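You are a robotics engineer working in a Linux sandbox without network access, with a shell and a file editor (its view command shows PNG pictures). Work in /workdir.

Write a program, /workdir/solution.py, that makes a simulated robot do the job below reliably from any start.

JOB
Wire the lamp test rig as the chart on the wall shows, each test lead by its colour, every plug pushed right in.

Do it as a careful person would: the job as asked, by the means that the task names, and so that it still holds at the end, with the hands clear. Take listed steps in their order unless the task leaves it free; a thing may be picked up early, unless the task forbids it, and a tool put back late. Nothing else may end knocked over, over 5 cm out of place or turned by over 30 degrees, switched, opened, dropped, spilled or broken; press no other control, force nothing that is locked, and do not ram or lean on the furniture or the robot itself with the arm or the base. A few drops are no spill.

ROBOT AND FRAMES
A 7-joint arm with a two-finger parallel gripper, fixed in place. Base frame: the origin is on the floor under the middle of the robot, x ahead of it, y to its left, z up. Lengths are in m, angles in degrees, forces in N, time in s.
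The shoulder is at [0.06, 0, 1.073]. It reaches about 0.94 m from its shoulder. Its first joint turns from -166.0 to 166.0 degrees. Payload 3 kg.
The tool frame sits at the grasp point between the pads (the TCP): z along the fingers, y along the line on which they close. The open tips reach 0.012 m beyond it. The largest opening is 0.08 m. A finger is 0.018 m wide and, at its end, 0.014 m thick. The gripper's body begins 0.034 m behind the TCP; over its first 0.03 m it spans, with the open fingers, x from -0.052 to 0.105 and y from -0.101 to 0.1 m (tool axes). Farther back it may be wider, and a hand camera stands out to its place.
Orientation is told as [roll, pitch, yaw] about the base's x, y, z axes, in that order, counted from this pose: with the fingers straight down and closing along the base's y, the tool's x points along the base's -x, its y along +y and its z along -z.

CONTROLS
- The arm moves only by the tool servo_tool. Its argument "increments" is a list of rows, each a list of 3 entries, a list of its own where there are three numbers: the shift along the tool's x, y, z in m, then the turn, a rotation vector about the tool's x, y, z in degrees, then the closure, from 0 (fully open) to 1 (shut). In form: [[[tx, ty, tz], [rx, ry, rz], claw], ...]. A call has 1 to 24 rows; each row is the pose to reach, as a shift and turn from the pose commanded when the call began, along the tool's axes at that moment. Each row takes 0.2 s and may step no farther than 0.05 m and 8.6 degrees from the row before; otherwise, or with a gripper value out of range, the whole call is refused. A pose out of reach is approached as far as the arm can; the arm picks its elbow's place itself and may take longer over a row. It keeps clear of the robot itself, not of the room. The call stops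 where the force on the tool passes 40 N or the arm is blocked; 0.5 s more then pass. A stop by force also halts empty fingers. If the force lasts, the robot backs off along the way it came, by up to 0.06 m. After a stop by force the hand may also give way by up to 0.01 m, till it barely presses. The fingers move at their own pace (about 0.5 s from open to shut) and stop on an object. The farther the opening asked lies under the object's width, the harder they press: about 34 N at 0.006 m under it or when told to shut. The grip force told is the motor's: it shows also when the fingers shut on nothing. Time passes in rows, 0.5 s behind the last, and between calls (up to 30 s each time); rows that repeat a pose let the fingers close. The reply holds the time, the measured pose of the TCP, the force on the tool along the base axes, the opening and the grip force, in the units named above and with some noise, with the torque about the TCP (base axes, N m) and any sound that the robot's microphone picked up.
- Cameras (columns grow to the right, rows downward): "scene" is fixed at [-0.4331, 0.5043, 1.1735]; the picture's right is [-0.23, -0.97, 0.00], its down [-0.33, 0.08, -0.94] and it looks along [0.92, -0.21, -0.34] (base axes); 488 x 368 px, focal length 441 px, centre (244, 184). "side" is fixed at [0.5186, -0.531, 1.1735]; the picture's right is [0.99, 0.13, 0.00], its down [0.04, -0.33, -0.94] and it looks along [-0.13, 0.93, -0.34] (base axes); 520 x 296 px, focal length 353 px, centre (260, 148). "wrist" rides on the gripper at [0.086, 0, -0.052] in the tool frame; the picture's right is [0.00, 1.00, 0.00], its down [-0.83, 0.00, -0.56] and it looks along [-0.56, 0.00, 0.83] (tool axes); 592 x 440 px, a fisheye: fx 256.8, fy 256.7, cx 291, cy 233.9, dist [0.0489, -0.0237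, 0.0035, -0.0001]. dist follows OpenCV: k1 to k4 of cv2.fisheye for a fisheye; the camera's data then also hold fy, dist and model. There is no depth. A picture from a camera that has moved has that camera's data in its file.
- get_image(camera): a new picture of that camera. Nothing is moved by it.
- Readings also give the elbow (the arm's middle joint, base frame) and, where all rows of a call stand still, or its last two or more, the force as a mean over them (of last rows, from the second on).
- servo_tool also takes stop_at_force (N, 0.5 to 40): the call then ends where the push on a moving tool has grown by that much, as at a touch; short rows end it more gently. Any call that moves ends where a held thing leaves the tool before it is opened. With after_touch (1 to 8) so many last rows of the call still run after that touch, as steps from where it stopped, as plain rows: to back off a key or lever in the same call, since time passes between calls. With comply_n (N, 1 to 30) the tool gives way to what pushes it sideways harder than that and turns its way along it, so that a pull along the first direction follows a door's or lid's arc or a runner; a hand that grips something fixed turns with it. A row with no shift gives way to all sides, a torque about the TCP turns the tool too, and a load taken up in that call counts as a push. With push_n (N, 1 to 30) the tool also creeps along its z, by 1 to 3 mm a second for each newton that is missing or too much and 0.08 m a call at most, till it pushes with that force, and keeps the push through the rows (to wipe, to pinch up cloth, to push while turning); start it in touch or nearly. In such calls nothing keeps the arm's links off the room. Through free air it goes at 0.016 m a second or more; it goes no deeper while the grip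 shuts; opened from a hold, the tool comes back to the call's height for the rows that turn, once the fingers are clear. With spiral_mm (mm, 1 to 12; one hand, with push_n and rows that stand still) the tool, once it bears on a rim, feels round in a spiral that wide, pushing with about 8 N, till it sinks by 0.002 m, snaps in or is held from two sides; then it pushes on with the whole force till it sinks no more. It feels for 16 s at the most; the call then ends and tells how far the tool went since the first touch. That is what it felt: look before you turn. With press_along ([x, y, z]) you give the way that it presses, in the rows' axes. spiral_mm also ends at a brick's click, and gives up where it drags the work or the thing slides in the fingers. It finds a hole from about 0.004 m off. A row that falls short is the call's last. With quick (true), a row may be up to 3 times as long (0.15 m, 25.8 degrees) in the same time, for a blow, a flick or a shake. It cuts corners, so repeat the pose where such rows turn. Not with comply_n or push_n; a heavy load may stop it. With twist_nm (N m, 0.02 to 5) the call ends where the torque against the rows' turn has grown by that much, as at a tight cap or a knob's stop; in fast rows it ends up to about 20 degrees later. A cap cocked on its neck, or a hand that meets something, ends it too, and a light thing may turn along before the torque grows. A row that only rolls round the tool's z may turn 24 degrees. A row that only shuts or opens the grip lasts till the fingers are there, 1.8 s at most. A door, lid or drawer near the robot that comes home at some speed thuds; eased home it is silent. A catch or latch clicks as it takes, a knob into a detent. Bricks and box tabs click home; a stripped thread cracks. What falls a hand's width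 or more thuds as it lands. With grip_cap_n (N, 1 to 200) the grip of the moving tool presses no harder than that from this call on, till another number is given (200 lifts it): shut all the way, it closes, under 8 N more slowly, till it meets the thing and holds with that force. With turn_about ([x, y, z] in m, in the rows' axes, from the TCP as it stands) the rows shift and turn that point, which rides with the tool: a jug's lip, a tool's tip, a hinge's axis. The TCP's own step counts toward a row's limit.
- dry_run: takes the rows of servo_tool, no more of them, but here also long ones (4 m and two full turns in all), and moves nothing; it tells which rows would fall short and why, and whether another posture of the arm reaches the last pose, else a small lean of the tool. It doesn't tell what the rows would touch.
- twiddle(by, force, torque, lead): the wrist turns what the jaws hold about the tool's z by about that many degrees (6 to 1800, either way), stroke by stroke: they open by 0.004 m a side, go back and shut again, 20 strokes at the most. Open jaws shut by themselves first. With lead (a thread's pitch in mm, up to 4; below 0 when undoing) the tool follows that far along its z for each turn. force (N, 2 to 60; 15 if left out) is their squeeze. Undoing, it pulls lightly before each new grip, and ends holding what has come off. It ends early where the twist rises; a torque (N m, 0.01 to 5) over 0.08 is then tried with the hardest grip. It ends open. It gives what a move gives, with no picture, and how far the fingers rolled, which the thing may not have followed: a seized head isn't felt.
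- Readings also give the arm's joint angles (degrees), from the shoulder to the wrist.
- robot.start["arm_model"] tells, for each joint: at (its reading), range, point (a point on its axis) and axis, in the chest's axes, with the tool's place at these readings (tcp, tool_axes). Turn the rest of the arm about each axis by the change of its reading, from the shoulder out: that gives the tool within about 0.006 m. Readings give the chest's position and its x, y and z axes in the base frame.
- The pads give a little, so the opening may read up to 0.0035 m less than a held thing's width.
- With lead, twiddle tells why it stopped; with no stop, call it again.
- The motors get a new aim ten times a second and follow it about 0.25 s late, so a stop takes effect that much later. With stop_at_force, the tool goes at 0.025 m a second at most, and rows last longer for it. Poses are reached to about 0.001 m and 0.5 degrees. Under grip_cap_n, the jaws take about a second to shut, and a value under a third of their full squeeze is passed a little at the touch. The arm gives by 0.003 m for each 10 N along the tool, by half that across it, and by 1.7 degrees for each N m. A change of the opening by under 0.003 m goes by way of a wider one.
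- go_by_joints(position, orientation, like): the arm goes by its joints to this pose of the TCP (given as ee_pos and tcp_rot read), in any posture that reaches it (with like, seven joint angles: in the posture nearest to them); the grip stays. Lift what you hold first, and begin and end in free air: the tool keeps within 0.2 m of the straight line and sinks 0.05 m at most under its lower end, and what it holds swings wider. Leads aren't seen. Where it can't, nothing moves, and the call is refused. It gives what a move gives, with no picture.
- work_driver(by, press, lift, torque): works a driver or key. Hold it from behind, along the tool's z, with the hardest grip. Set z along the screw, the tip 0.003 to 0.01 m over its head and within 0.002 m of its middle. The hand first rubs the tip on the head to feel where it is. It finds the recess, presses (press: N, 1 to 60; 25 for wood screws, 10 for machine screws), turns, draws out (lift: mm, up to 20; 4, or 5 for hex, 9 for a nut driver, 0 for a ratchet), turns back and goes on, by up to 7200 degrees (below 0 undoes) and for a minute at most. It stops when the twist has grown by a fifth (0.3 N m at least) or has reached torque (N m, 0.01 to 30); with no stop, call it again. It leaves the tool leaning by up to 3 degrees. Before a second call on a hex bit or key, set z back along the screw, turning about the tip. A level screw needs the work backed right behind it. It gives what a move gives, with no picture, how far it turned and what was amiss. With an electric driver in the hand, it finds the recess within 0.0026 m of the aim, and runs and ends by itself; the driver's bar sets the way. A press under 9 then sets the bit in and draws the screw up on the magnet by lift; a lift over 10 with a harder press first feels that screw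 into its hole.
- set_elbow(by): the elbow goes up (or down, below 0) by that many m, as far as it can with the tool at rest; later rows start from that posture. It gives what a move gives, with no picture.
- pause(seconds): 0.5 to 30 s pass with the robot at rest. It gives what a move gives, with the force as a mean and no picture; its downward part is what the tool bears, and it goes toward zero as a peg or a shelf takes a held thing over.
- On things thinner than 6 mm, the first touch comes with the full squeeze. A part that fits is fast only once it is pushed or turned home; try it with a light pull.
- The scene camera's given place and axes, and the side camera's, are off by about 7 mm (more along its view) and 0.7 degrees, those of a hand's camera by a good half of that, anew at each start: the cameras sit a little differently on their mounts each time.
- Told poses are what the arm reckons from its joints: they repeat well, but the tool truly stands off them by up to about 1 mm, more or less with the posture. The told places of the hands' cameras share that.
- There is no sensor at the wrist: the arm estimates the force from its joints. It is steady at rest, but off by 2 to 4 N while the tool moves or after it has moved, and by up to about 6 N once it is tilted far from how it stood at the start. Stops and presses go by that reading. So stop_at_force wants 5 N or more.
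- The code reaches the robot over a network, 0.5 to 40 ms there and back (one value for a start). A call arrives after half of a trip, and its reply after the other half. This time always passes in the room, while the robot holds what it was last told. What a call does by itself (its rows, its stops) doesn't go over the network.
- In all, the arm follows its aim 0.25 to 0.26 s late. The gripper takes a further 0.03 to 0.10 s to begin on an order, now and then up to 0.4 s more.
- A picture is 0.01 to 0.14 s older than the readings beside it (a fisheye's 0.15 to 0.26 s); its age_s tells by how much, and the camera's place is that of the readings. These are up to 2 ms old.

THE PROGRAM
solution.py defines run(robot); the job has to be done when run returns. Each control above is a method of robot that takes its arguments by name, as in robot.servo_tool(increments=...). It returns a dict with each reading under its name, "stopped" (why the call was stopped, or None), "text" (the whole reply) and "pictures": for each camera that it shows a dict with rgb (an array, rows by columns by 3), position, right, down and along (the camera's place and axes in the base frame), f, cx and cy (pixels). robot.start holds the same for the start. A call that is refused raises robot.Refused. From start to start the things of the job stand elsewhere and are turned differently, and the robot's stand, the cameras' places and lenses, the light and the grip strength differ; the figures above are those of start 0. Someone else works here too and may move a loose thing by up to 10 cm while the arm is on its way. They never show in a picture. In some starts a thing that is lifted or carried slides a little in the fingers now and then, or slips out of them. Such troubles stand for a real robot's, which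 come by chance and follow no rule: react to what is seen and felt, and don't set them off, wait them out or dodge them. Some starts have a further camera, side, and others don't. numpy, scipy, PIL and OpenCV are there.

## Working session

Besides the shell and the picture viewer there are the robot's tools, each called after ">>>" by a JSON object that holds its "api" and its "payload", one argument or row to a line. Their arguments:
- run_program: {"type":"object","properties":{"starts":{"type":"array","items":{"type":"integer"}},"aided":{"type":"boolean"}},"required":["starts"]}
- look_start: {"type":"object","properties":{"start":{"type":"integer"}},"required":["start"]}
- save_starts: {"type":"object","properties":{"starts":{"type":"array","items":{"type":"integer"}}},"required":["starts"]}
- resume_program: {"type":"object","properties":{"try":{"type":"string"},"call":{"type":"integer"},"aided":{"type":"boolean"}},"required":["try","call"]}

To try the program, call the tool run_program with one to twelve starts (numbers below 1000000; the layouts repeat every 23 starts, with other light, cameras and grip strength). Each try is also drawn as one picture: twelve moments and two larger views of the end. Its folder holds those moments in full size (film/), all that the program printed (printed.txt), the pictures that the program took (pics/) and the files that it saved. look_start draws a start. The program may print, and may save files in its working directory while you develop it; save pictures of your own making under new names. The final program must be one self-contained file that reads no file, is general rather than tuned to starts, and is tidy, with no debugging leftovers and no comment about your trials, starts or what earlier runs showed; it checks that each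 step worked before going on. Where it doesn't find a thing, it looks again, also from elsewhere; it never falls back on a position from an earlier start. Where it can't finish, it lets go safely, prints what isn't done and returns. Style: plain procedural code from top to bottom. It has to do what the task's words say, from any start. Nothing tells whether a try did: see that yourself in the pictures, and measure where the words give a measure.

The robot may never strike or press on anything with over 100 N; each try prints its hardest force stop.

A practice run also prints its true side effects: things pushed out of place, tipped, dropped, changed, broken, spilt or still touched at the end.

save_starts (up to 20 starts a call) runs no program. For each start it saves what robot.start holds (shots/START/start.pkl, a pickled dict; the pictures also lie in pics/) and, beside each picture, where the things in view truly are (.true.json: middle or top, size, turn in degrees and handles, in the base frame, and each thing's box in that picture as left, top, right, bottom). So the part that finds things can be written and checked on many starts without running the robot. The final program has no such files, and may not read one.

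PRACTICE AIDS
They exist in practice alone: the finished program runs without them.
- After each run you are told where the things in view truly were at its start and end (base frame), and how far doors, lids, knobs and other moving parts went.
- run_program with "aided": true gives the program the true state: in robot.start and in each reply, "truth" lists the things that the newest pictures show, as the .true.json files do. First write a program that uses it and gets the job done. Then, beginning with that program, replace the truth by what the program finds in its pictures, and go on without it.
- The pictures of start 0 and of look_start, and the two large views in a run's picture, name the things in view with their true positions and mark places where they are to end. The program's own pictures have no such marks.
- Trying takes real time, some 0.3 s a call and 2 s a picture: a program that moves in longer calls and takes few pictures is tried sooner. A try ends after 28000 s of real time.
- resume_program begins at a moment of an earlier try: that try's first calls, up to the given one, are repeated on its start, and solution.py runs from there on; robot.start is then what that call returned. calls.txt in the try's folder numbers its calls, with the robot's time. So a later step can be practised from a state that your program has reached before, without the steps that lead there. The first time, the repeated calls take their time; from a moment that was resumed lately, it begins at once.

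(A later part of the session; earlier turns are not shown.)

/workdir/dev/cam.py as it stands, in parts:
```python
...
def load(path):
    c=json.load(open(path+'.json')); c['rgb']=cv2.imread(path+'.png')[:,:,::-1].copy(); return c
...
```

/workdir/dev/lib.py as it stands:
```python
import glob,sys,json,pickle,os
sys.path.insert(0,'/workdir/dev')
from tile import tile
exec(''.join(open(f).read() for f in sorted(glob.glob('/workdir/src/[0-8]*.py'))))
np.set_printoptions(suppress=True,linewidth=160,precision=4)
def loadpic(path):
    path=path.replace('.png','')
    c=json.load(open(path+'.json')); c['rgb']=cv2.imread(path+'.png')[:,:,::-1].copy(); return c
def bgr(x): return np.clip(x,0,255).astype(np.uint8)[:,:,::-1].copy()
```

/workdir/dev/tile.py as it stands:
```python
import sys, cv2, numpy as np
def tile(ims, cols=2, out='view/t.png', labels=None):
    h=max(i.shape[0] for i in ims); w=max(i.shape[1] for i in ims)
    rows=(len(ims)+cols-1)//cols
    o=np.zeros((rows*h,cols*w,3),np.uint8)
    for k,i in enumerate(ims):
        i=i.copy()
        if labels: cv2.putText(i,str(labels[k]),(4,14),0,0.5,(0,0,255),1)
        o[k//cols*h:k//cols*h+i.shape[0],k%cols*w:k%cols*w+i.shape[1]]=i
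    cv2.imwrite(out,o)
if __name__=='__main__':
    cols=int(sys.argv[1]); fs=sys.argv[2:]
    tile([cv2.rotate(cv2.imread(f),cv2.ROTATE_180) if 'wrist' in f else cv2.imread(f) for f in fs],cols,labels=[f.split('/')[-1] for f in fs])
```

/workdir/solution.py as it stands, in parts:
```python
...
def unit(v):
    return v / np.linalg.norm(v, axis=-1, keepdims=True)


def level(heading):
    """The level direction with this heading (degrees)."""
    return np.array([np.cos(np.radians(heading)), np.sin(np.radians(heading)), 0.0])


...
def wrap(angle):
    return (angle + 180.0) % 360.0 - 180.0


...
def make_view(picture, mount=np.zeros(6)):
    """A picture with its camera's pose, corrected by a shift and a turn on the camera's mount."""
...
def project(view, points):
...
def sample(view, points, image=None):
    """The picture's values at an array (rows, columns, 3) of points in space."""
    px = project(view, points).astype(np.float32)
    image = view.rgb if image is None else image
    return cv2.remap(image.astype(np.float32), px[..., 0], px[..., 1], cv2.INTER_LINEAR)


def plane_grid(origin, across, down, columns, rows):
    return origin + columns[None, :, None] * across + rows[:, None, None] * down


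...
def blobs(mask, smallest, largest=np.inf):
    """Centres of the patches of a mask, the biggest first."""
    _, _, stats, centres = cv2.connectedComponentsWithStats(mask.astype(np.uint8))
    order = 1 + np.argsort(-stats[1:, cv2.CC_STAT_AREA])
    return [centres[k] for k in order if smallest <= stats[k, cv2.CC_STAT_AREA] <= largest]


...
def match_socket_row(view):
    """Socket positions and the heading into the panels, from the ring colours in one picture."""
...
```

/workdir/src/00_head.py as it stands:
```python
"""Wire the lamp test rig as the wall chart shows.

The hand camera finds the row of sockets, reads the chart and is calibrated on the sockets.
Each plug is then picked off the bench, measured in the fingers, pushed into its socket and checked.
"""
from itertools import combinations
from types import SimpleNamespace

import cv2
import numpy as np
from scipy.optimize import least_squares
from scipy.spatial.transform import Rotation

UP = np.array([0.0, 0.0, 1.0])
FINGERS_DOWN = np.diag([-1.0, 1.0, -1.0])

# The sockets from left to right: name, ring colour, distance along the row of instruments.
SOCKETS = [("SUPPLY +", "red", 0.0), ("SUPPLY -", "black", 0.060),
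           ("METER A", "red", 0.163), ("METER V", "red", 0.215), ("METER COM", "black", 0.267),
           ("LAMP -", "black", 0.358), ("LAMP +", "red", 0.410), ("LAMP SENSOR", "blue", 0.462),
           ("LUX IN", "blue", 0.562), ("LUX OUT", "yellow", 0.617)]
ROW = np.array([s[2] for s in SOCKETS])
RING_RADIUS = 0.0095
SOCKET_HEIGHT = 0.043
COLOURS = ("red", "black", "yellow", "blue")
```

View /workdir/view/t.png

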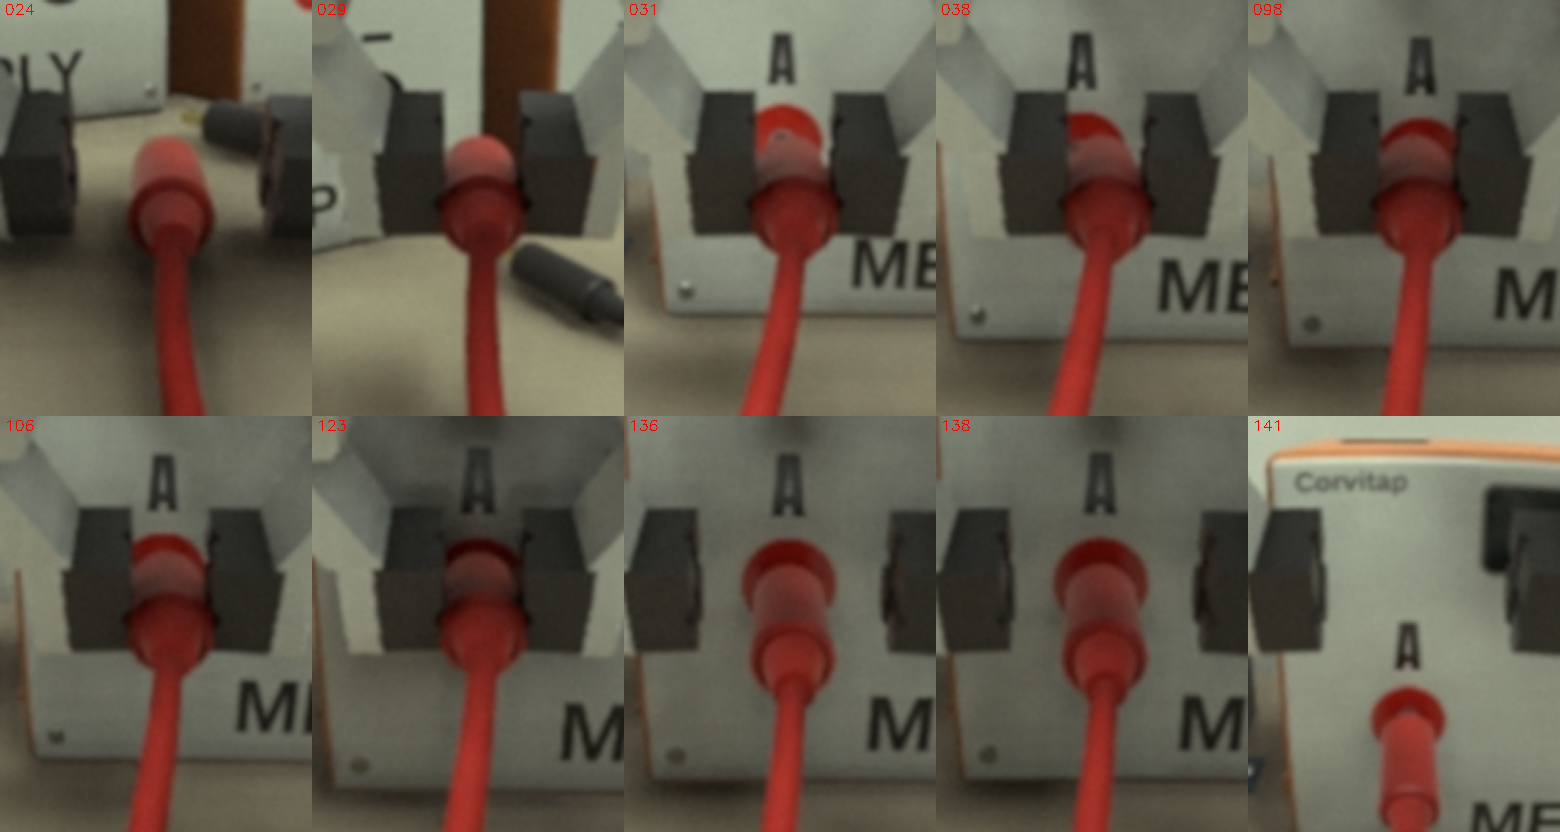

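```bash
cd /workdir
sed -i 's/^SOCKET_HEIGHT = 0.043/SOCKET_HEIGHT = 0.048/; s/("LUX OUT", "yellow", 0.617)/("LUX OUT", "yellow", 0.618)/' src/00_head.py
cat >> src/00_head.py <<'E'
BODY_LENGTH, BODY_RADIUS, PIN_LENGTH, BOOT_LENGTH = 0.032, 0.0065, 0.016, 0.011


E
cat > src/40_plugs.py <<'E'
# ---------------------------------------------------------------- seeing plugs

def colour_map(job, rgb, colour):
    """About 1 more on a lead of this colour than on the bench or a panel beside it."""
    r, g, b = np.moveaxis((cv2.GaussianBlur(rgb.astype(np.float32), (0, 0), 0.6) + 6.0) / job.bench_rgb, -1, 0)
    if colour == "black":
        return -np.log(np.maximum(np.maximum(r, g), b)) / np.log(2.4)
    strong, weak, floor, span = {"red": (r, np.maximum(g, b), 0.06, 0.36),
                                 "yellow": (g, b, 0.05, 0.27),
                                 "blue": (b, r, 0.17, 0.3)}[colour]
    return np.clip(((strong - weak) / (strong + weak) - floor) / span, 0.0, 1.0)


def outline(view, fronts, axes, length, radii, side_count, arc_count):
    """Pixels round the outlines of many cones, given their front centres and axes, and outward normals."""
    towards = view.origin - fronts
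    ahead = np.sum(towards * axes, axis=1, keepdims=True)
    across = towards - ahead * axes
    e1 = unit(across)
    e2 = np.cross(axes, e1)
    graze = np.arccos(np.minimum(np.mean(radii) / np.linalg.norm(across, axis=1, keepdims=True), 0.999))
    side = (np.arange(side_count) + 0.5) / side_count
    arc = (np.arange(arc_count) + 0.5) / max(arc_count, 1)
    front_arc = -graze + arc * np.where(ahead > 0, 2 * graze - 2 * np.pi, 2 * graze)
    rear_arc = graze + arc * np.where(ahead < -length, 2 * np.pi - 2 * graze, -2 * graze)
    pieces = [(np.zeros(arc_count), front_arc), (side, graze + 0 * side),
              (np.ones(arc_count), rear_arc), (side[::-1], -graze + 0 * side)]
    middle = project(view, fronts - 0.5 * length * axes)[:, None]
    pixels, normals = [], []
    for back, angle in pieces:
        if len(back):
            spokes = np.cos(angle)[..., None] * e1[:, None] + np.sin(angle)[..., None] * e2[:, None]
            px = project(view, fronts[:, None] - (back * length)[:, None] * axes[:, None]
                         + np.interp(back, (0, 1), radii)[:, None] * spokes)
            normal = unit(np.gradient(px, axis=1)[..., ::-1] * (1.0, -1.0) + 1e-9)
            pixels.append(px)
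            normals.append(normal * np.sign(np.sum(normal * (px - middle), axis=2, keepdims=True)))
    return np.concatenate(pixels, axis=1), np.concatenate(normals, axis=1)


def read(image, pixels):
    px = pixels.astype(np.float32)
    return cv2.remap(image.astype(np.float32), px[..., 0], px[..., 1], cv2.INTER_LINEAR, borderMode=cv2.BORDER_REPLICATE)


def contrast(image, pixels, normals, reach):
    return np.clip(read(image, pixels - reach * normals) - read(image, pixels + reach * normals), -0.5, 1.0)


def plug_fit(view, image, fronts, axes, reach):
    """How well plugs at these poses match the edges in a colour map: up to 1."""
    body = outline(view, fronts, axes, BODY_LENGTH, (BODY_RADIUS, BODY_RADIUS), 8, 7)
    boot = outline(view, fronts - BODY_LENGTH * axes, axes, BOOT_LENGTH, (0.0042, 0.0026), 3, 0)
    return 0.85 * contrast(image, *body, reach).mean(axis=1) + 0.15 * contrast(image, *boot, reach).mean(axis=1)


def best_of(score, start, spread, rounds=6, count=300):
    """Maximise a function of many parameter rows at once by sampling ever closer round the best."""
    noise = np.random.default_rng(0).standard_normal((rounds, count, len(start)))
    best, spread = np.array(start, float), np.array(spread, float)
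    for k in range(rounds):
        tries = best + noise[k] * spread
        tries[0] = best
        top = tries[np.argsort(-score(tries))[:count // 15]]
        best, spread = top[:4].mean(axis=0), 0.8 * top.std(axis=0) + 0.2 * spread
    return best, float(score(best[None])[0])


def directions(headings, pitches):
    h, p = np.radians(headings), np.radians(pitches)
    return np.stack([np.cos(h) * np.cos(p), np.sin(h) * np.cos(p), np.sin(p) + 0 * h], axis=-1)


def fit_lying_plug(job, view, image, colour, middle):
    """The plug that lies on the bench with its body near `middle`, and how well it fits."""
    px_size = np.linalg.norm(middle - view.origin) / view.focal[0]

    def score(x, reach):
        axes = directions(x[:, 2], 0.0)
        middles = np.column_stack([x[:, :2], np.full(len(x), job.bench + BODY_RADIUS)])
        return plug_fit(view, image, middles + 0.5 * BODY_LENGTH * axes, axes, reach)

    coarse = max(1.5, 0.003 / px_size)
    grid = np.array([[*(middle + s * level(h))[:2], h] for h in range(0, 180, 10) for s in np.arange(-3, 4) * 0.003])
    rough = grid[np.argmax(score(grid, coarse) + score(grid + (0, 0, 180), coarse))]
    rough, _ = best_of(lambda x: score(x, coarse), rough, (0.003, 0.003, 8.0), 3, 150)
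    plugs = []
    for turn in (0.0, 180.0):
        x, fit = best_of(lambda x: score(x, 1.8), rough + (0, 0, turn), (0.002, 0.002, 4.0), 5, 150)
        centre, axis = np.array([x[0], x[1], job.bench + BODY_RADIUS]), level(x[2])
        reach = np.array([0.020, 0.023, 0.026, 0.036, 0.040])
        ends = [sample(view, plane_grid(centre, np.cross(UP, axis), way * axis, np.arange(-4, 5) * 0.001, reach), image)
                for way in (-1.0, 1.0)]
        tail = np.clip(ends[0].max(axis=1) - ends[1].max(axis=1), -1.0, 1.0).mean()
        plugs.append(SimpleNamespace(colour=colour, centre=centre, heading=wrap(x[2]), fit=fit, rank=fit + 0.3 * tail))
    return max(plugs, key=lambda p: p.rank)


def to_rig(job, points):
    """Points as (along the row, towards the panels, above the bench), from the foot of the first socket."""
    return (points - job.corner) @ job.frame


def from_rig(job, along, towards, height):
    return job.corner + job.frame @ np.array([along, towards, height])


def bench_map(job, view):
    """The bench from above, in cells of CELL: where it is in sight, and where each colour of lead lies."""
    cells = plane_grid(from_rig(job, 0.0, 0.0, 0.005), job.frame[:, 0], job.frame[:, 1], MAP_ALONG, MAP_TOWARDS)
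    px = project(view, cells)
    height, width = view.rgb.shape[:2]
    seen = (px.min(axis=2) > 1) & (px[..., 0] < width - 2) & (px[..., 1] < height - 2)
    seen &= read(cv2.erode(view.rgb.max(axis=2), np.ones((5, 5), np.uint8)), px) > 8
    seen &= unit(cells - view.origin)[..., 2] < -0.2
    seen &= ~((MAP_TOWARDS[:, None] > -0.004) & (MAP_ALONG > -0.06) & (MAP_ALONG < 0.68))
    maps = {c: colour_map(job, view.rgb, c) for c in COLOURS}
    leads = {c: read(maps[c], px) for c in COLOURS}
    leads["black"] = cv2.morphologyEx(leads["black"], cv2.MORPH_TOPHAT, disc(0.03)) - 0.15
    return SimpleNamespace(view=view, cells=cells, seen=seen, maps=maps,
                           leads={c: (m > 0.4) & seen for c, m in leads.items()})


def disc(diameter):
    size = int(diameter / CELL) | 1
    return cv2.getStructuringElement(cv2.MORPH_ELLIPSE, (size, size))


def find_plugs(job, bench, colour):
    """The plugs of a colour that lie on the bench, the clearest first."""
    cores = cv2.erode(bench.leads[colour].astype(np.uint8), disc(0.008))
    plugs = []
    for column, row in blobs(cores, 12)[:8]:
        plug = fit_lying_plug(job, bench.view, bench.maps[colour], colour, bench.cells[round(row), round(column)])
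        plugs.append(plug)
    plugs.sort(key=lambda p: -p.fit)
    return [p for k, p in enumerate(plugs) if all(np.linalg.norm(p.centre - q.centre) > 0.011 for q in plugs[:k])]


def set_rig(job, sockets, heading):
    job.sockets, job.heading = sockets, heading
    job.frame = np.column_stack([level(heading - 90.0), level(heading), UP])
    job.corner = sockets[0] - SOCKET_HEIGHT * UP
    job.bench = job.corner[2]


def bench_colour(job, view):
    patch = plane_grid(job.corner, job.frame[:, 0], job.frame[:, 1], np.linspace(0.05, 0.55, 50), np.linspace(-0.2, -0.04, 20))
    return np.median(sample(view, patch).reshape(-1, 3), axis=0) + 6.0


E
cat >> src/00_head.py <<'E'
CELL = 0.001
MAP_ALONG = np.arange(-0.25, 0.85, CELL)
MAP_TOWARDS = np.arange(-0.42, 0.08, CELL)


E
cat > /tmp/a.py <<'E'
exec(open('dev/lib.py').read())
import time
ims=[]
for d in sorted(glob.glob('runs/005_*')):
    log=pickle.load(open(d+'/log.pkl','rb'))
    vs=[make_view(r['pictures']['wrist']) for r in log]
    job=SimpleNamespace(); set_rig(job,*match_socket_row(vs[0])); v=vs[0]
    job.bench_rgb=bench_colour(job,v)
    t=time.time(); B=bench_map(job,v); ps={c:find_plugs(job,B,c) for c in COLOURS}; t=time.time()-t
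    tr=[x for x in log[0]['truth']['things'] if 'plug' in x['name']] if isinstance(log[0]['truth'],dict) else [x for x in log[0]['truth'] if 'plug' in x['name']]
    out=''
    im=bgr(sample(v,B.cells))
    for c in COLOURS:
        out+=' | '
        for p in ps[c]:
            cand=[x for x in tr if x['name'].startswith(c)]
            x=min(cand,key=lambda x:np.linalg.norm(np.array(x['centre'])-p.centre))
            e=np.linalg.norm((np.array(x['centre'])-p.centre-0.008*level(p.heading))[:2])
            out+=f" {p.fit:.2f}/{p.rank-p.fit:.2f}"+(f"({e*1000:.0f},{wrap(p.heading-x['yaw']-90):.0f})" if e<0.02 else '(X)')
        im[B.leads[c]]={'red':(0,0,255),'black':(255,0,255),'yellow':(0,255,255),'blue':(255,0,0)}[c]
    print(d[8:],round(t,1),out)
    ims.append(cv2.resize(im[::-1],None,fx=.45,fy=.45,interpolation=cv2.INTER_AREA))
tile(ims,3)
E
python3 /tmp/a.py
```

```text
_start1 0.4  |  0.81/0.24(6,0) 0.79/0.23(7,-1) |  0.79/0.21(8,1) 0.77/0.24(6,1) |  0.88/0.24(5,0) 0.88/0.21(5,1) |  0.88/0.21(6,-1) 0.86/0.19(7,-2)
_start16 0.5  |  0.81/0.23(4,0) 0.80/0.26(3,0) |  0.82/0.27(3,1) 0.76/0.26(2,2) 0.63/0.01(X) 0.54/0.02(X) 0.53/0.01(X) 0.50/0.30(X) |  0.84/0.21(4,-0) 0.81/0.22(4,-1) |  0.75/0.17(3,-2) 0.73/0.13(4,-5)
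_start17 0.4  |  0.77/0.16(2,1) 0.76/0.17(3,1) |  0.62/0.20(3,0) 0.62/0.13(3,-0) 0.46/0.30(X) 0.38/0.17(X) |  0.87/0.17(4,-1) 0.85/0.18(4,-1) |  0.74/0.19(4,-0) 0.70/0.14(4,1) 0.50/0.14(X)
_start2 0.6  |  0.78/0.20(5,0) 0.77/0.18(7,2) |  0.75/0.25(X) 0.72/0.20(4,-0) 0.66/0.21(5,0) 0.64/0.01(X) 0.53/0.01(X) 0.53/0.02(X) 0.50/0.01(X) |  0.74/0.23(4,-2) 0.74/0.23(3,-1) |  0.77/0.20(4,1) 0.69/0.16(5,0) 0.34/0.05(X)
_start21 0.3  |  0.66/0.19(2,0) 0.63/0.16(2,0) |  |  0.89/0.21(1,-0) 0.88/0.21(2,0) |  0.73/0.22(1,0) 0.69/0.18(3,-2)
_start22 0.3  |  0.85/0.19(2,-0) 0.83/0.18(2,1) |  0.62/0.01(X) |  0.86/0.22(4,-1) 0.82/0.21(4,0) |  0.84/0.17(6,-2) 0.83/0.20(5,-1)
_start3 0.5  |  0.70/0.20(2,-1) 0.64/0.18(3,-0) |  0.60/0.17(2,-1) 0.60/0.01(X) 0.57/0.02(X) 0.39/0.13(X) 0.36/0.07(X) |  0.78/0.17(3,-2) 0.77/0.17(3,-1) |  0.68/0.18(3,-3) 0.65/0.12(5,-5)
_start4 0.4  |  0.69/0.19(12,2) 0.66/0.16(12,4) |  0.73/0.21(13,-1) 0.69/0.21(12,-0) |  0.82/0.18(12,-0) 0.77/0.17(12,-1) |  0.79/0.16(13,-1) 0.78/0.15(14,-3)
_start5 0.4  |  0.73/0.19(3,2) 0.69/0.18(3,3) |  0.74/0.24(4,0) 0.68/0.20(4,0) |  0.86/0.22(5,-1) 0.85/0.25(4,-0) |  0.75/0.23(5,-1) 0.71/0.19(6,-1)
_start6 0.4  |  0.79/0.21(2,-0) 0.75/0.18(1,0) |  0.76/0.23(2,-2) 0.70/0.18(2,-0) |  0.83/0.22(2,-0) 0.73/0.20(2,-0) |  0.79/0.22(3,-1) 0.76/0.18(4,-3)
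_start7 0.5  |  0.83/0.21(6,0) 0.82/0.20(6,1) |  0.75/0.28(X) 0.74/0.24(8,0) 0.74/0.21(7,1) 0.62/0.01(X) 0.59/0.02(X) 0.51/0.09(X) |  0.88/0.22(8,-1) 0.84/0.21(9,-0) |  0.91/0.19(9,-2) 0.89/0.18(10,-3)
_start8 0.4  |  0.68/0.19(3,2) 0.67/0.22(3,-1) |  0.73/0.18(2,0) 0.73/0.20(3,1) |  0.80/0.15(3,0) 0.80/0.22(2,-1) |  0.90/0.17(3,-2) 0.89/0.17(3,-1)
```

View /workdir/view/t.png

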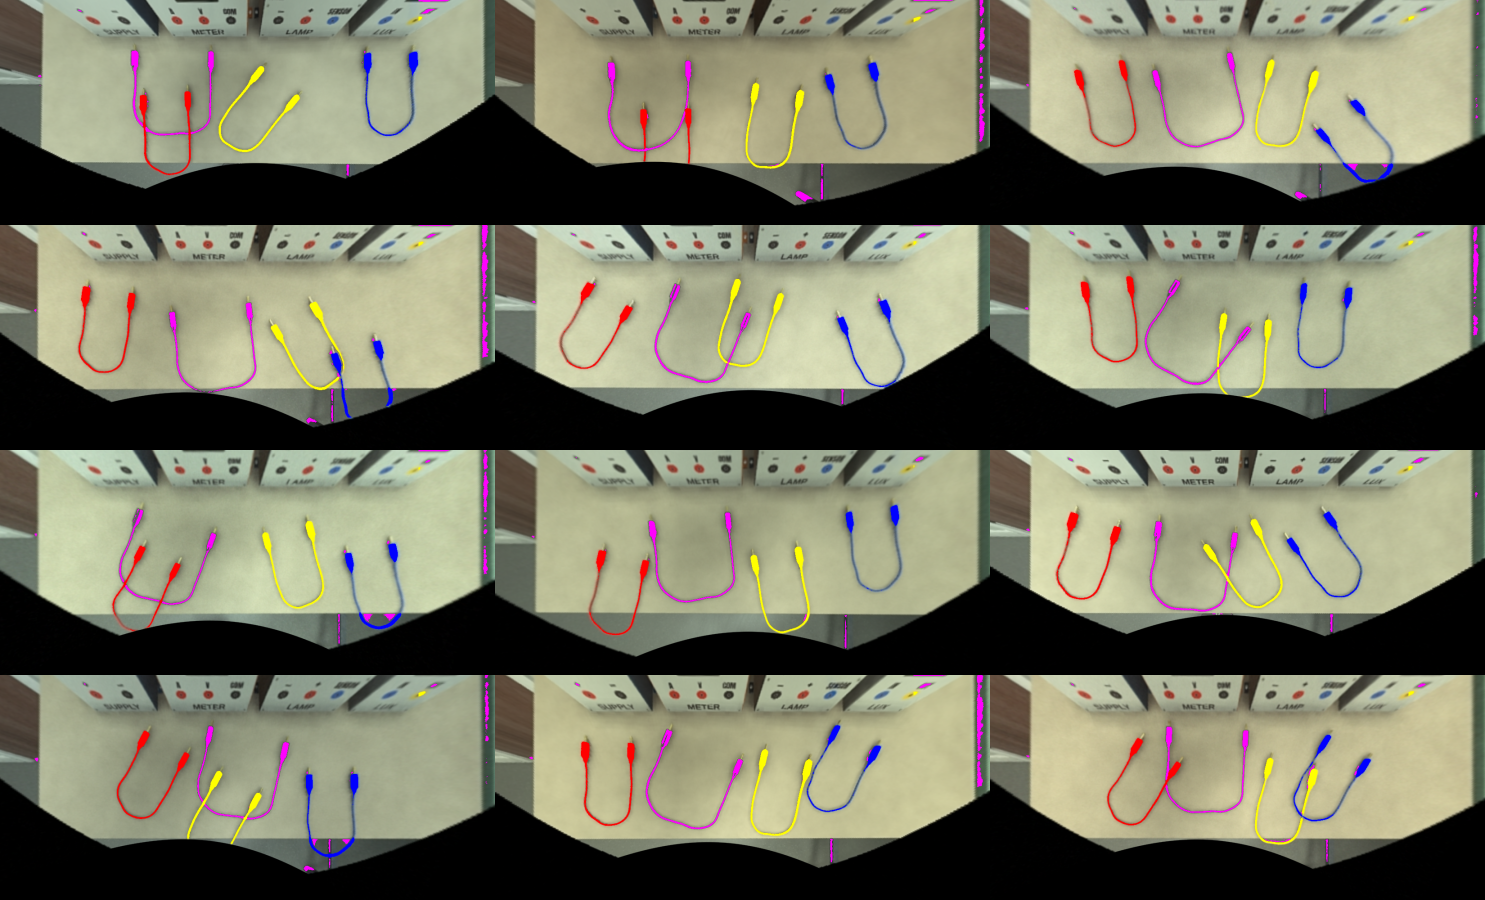

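```bash
cd /workdir; cat > src/33_chart.py <<'E'
def read_chart(view, sockets, heading):
    """The two socket numbers that the chart joins with each colour, or None if it can't be read."""
    wall = sockets.mean(axis=0) + WALL_DISTANCE * level(heading)
    cells = plane_grid(wall, level(heading - 90.0), -UP, np.arange(-0.45, 0.45, 0.001), np.arange(-0.55, -0.1, 0.001))
    rgb = sample(view, cells)
    light = np.log(rgb.mean(axis=2) + 20.0)
    angles = np.linspace(0.0, 2.0 * np.pi, 16, endpoint=False)

    def around(radius):
        shifts = [np.float32([[1, 0, radius * np.cos(a)], [0, 1, radius * np.sin(a)]]) for a in angles]
        return np.array([cv2.warpAffine(light, m, light.shape[::-1], borderMode=cv2.BORDER_REPLICATE) for m in shifts])

    best = None
    for radius in (6.0, 7.0, 8.0, 9.5):
        rim = np.sort(np.minimum(light, around(radius + 5.0)) - around(radius), axis=0)
        ringness = np.minimum(rim[4], np.sort(light - around(radius), axis=0)[1])
        band = cv2.dilate(ringness, np.ones((9, 1), np.uint8))
        peaks = np.where(band >= cv2.dilate(band, np.ones((1, 31), np.uint8)), band, 0.0)
        strength = np.sort(peaks, axis=1)[:, -len(SOCKETS):]
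        row = np.argmax(strength.sum(axis=1) + 10.0 * strength[:, 0])
        if best is None or strength[row].sum() > best[0].sum():
            columns = np.sort(np.argsort(peaks[row])[-len(SOCKETS):])
            rows = [row - 4 + np.argmax(ringness[max(row - 4, 0):row + 5, c]) for c in columns]
            best = strength[row], radius, columns, rows
    strength, radius, columns, rows = best
    between_boxes = np.sort(np.argsort(np.diff(columns))[-3:])
    if strength[0] < 0.02 or list(between_boxes) != list(np.flatnonzero(np.diff(ROW) > 0.07)):
        return None
    wiring = {colour: [] for colour in COLOURS}
    for k, (column, row) in enumerate(zip(columns, rows)):
        below = rgb[int(row + 3.8 * radius):int(row + 5.5 * radius), max(column - 14, 0):column + 15].mean(axis=0)
        ink = below / below[np.argmax(below.sum(axis=1))]
        r, g, b = ink[np.argmin(ink.min(axis=1))]
        if min(r, g, b) < 0.78:
            wiring["blue" if b > 1.25 * r else "red" if r > 1.4 * g else "yellow" if g > 1.22 * b else "black"].append(k)
    return wiring if all(len(ends) == 2 for ends in wiring.values()) else None


E
cat >> src/00_head.py <<'E'
WALL_DISTANCE = 0.17


E
cat > /tmp/a.py <<'E'
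exec(open('dev/lib.py').read().replace("exec(''.join(open(f).read()","exec(''.join(open(f).read().replace('    between_boxes =','    print(strength[[0,-1]],radius,columns,rows[0],end=\" \")\\n    between_boxes =')"))
import time
for d in sorted(glob.glob('runs/005_*')):
    log=pickle.load(open(d+'/log.pkl','rb'))
    vs=[make_view(r['pictures']['wrist']) for r in log]
    v=vs[1]; t=time.time()
    w=read_chart(v,*match_socket_row(v)); print(w=={'red':[0,2],'black':[1,5],'yellow':[4,6],'blue':[7,8]},round(time.time()-t,1))
E
python3 /tmp/a.py
```

```text
[0.348  0.4968] 8.0 [222 266 341 378 416 483 521 559 633 674] 296 True 0.6
[0.2812 0.4054] 8.0 [224 268 343 381 419 485 524 562 635 676] 294 True 0.5
[0.2102 0.2939] 8.0 [223 267 343 381 419 486 524 562 636 677] 292 True 0.5
[0.2639 0.3603] 8.0 [223 267 343 382 420 486 524 562 635 676] 291 True 0.5
[0.3459 0.4387] 8.0 [222 266 341 379 417 484 522 560 633 674] 294 True 0.5
[0.3026 0.3813] 8.0 [223 267 343 381 419 486 524 562 635 676] 292 True 0.5
[0.2378 0.3018] 8.0 [223 267 343 381 420 486 525 562 635 676] 291 True 0.5
[0.2863 0.3244] 8.0 [222 266 341 379 417 484 522 559 633 674] 294 True 0.5
[0.3557 0.4338] 8.0 [222 266 342 380 418 485 523 561 634 675] 292 True 0.5
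[0.286  0.3721] 8.0 [224 268 343 381 419 485 524 562 635 676] 294 True 0.4
[0.3476 0.4394] 8.0 [223 267 343 381 420 486 524 562 635 676] 292 True 0.5
[0.2985 0.3866] 8.0 [222 266 342 380 418 484 523 561 634 676] 293 True 0.5
```

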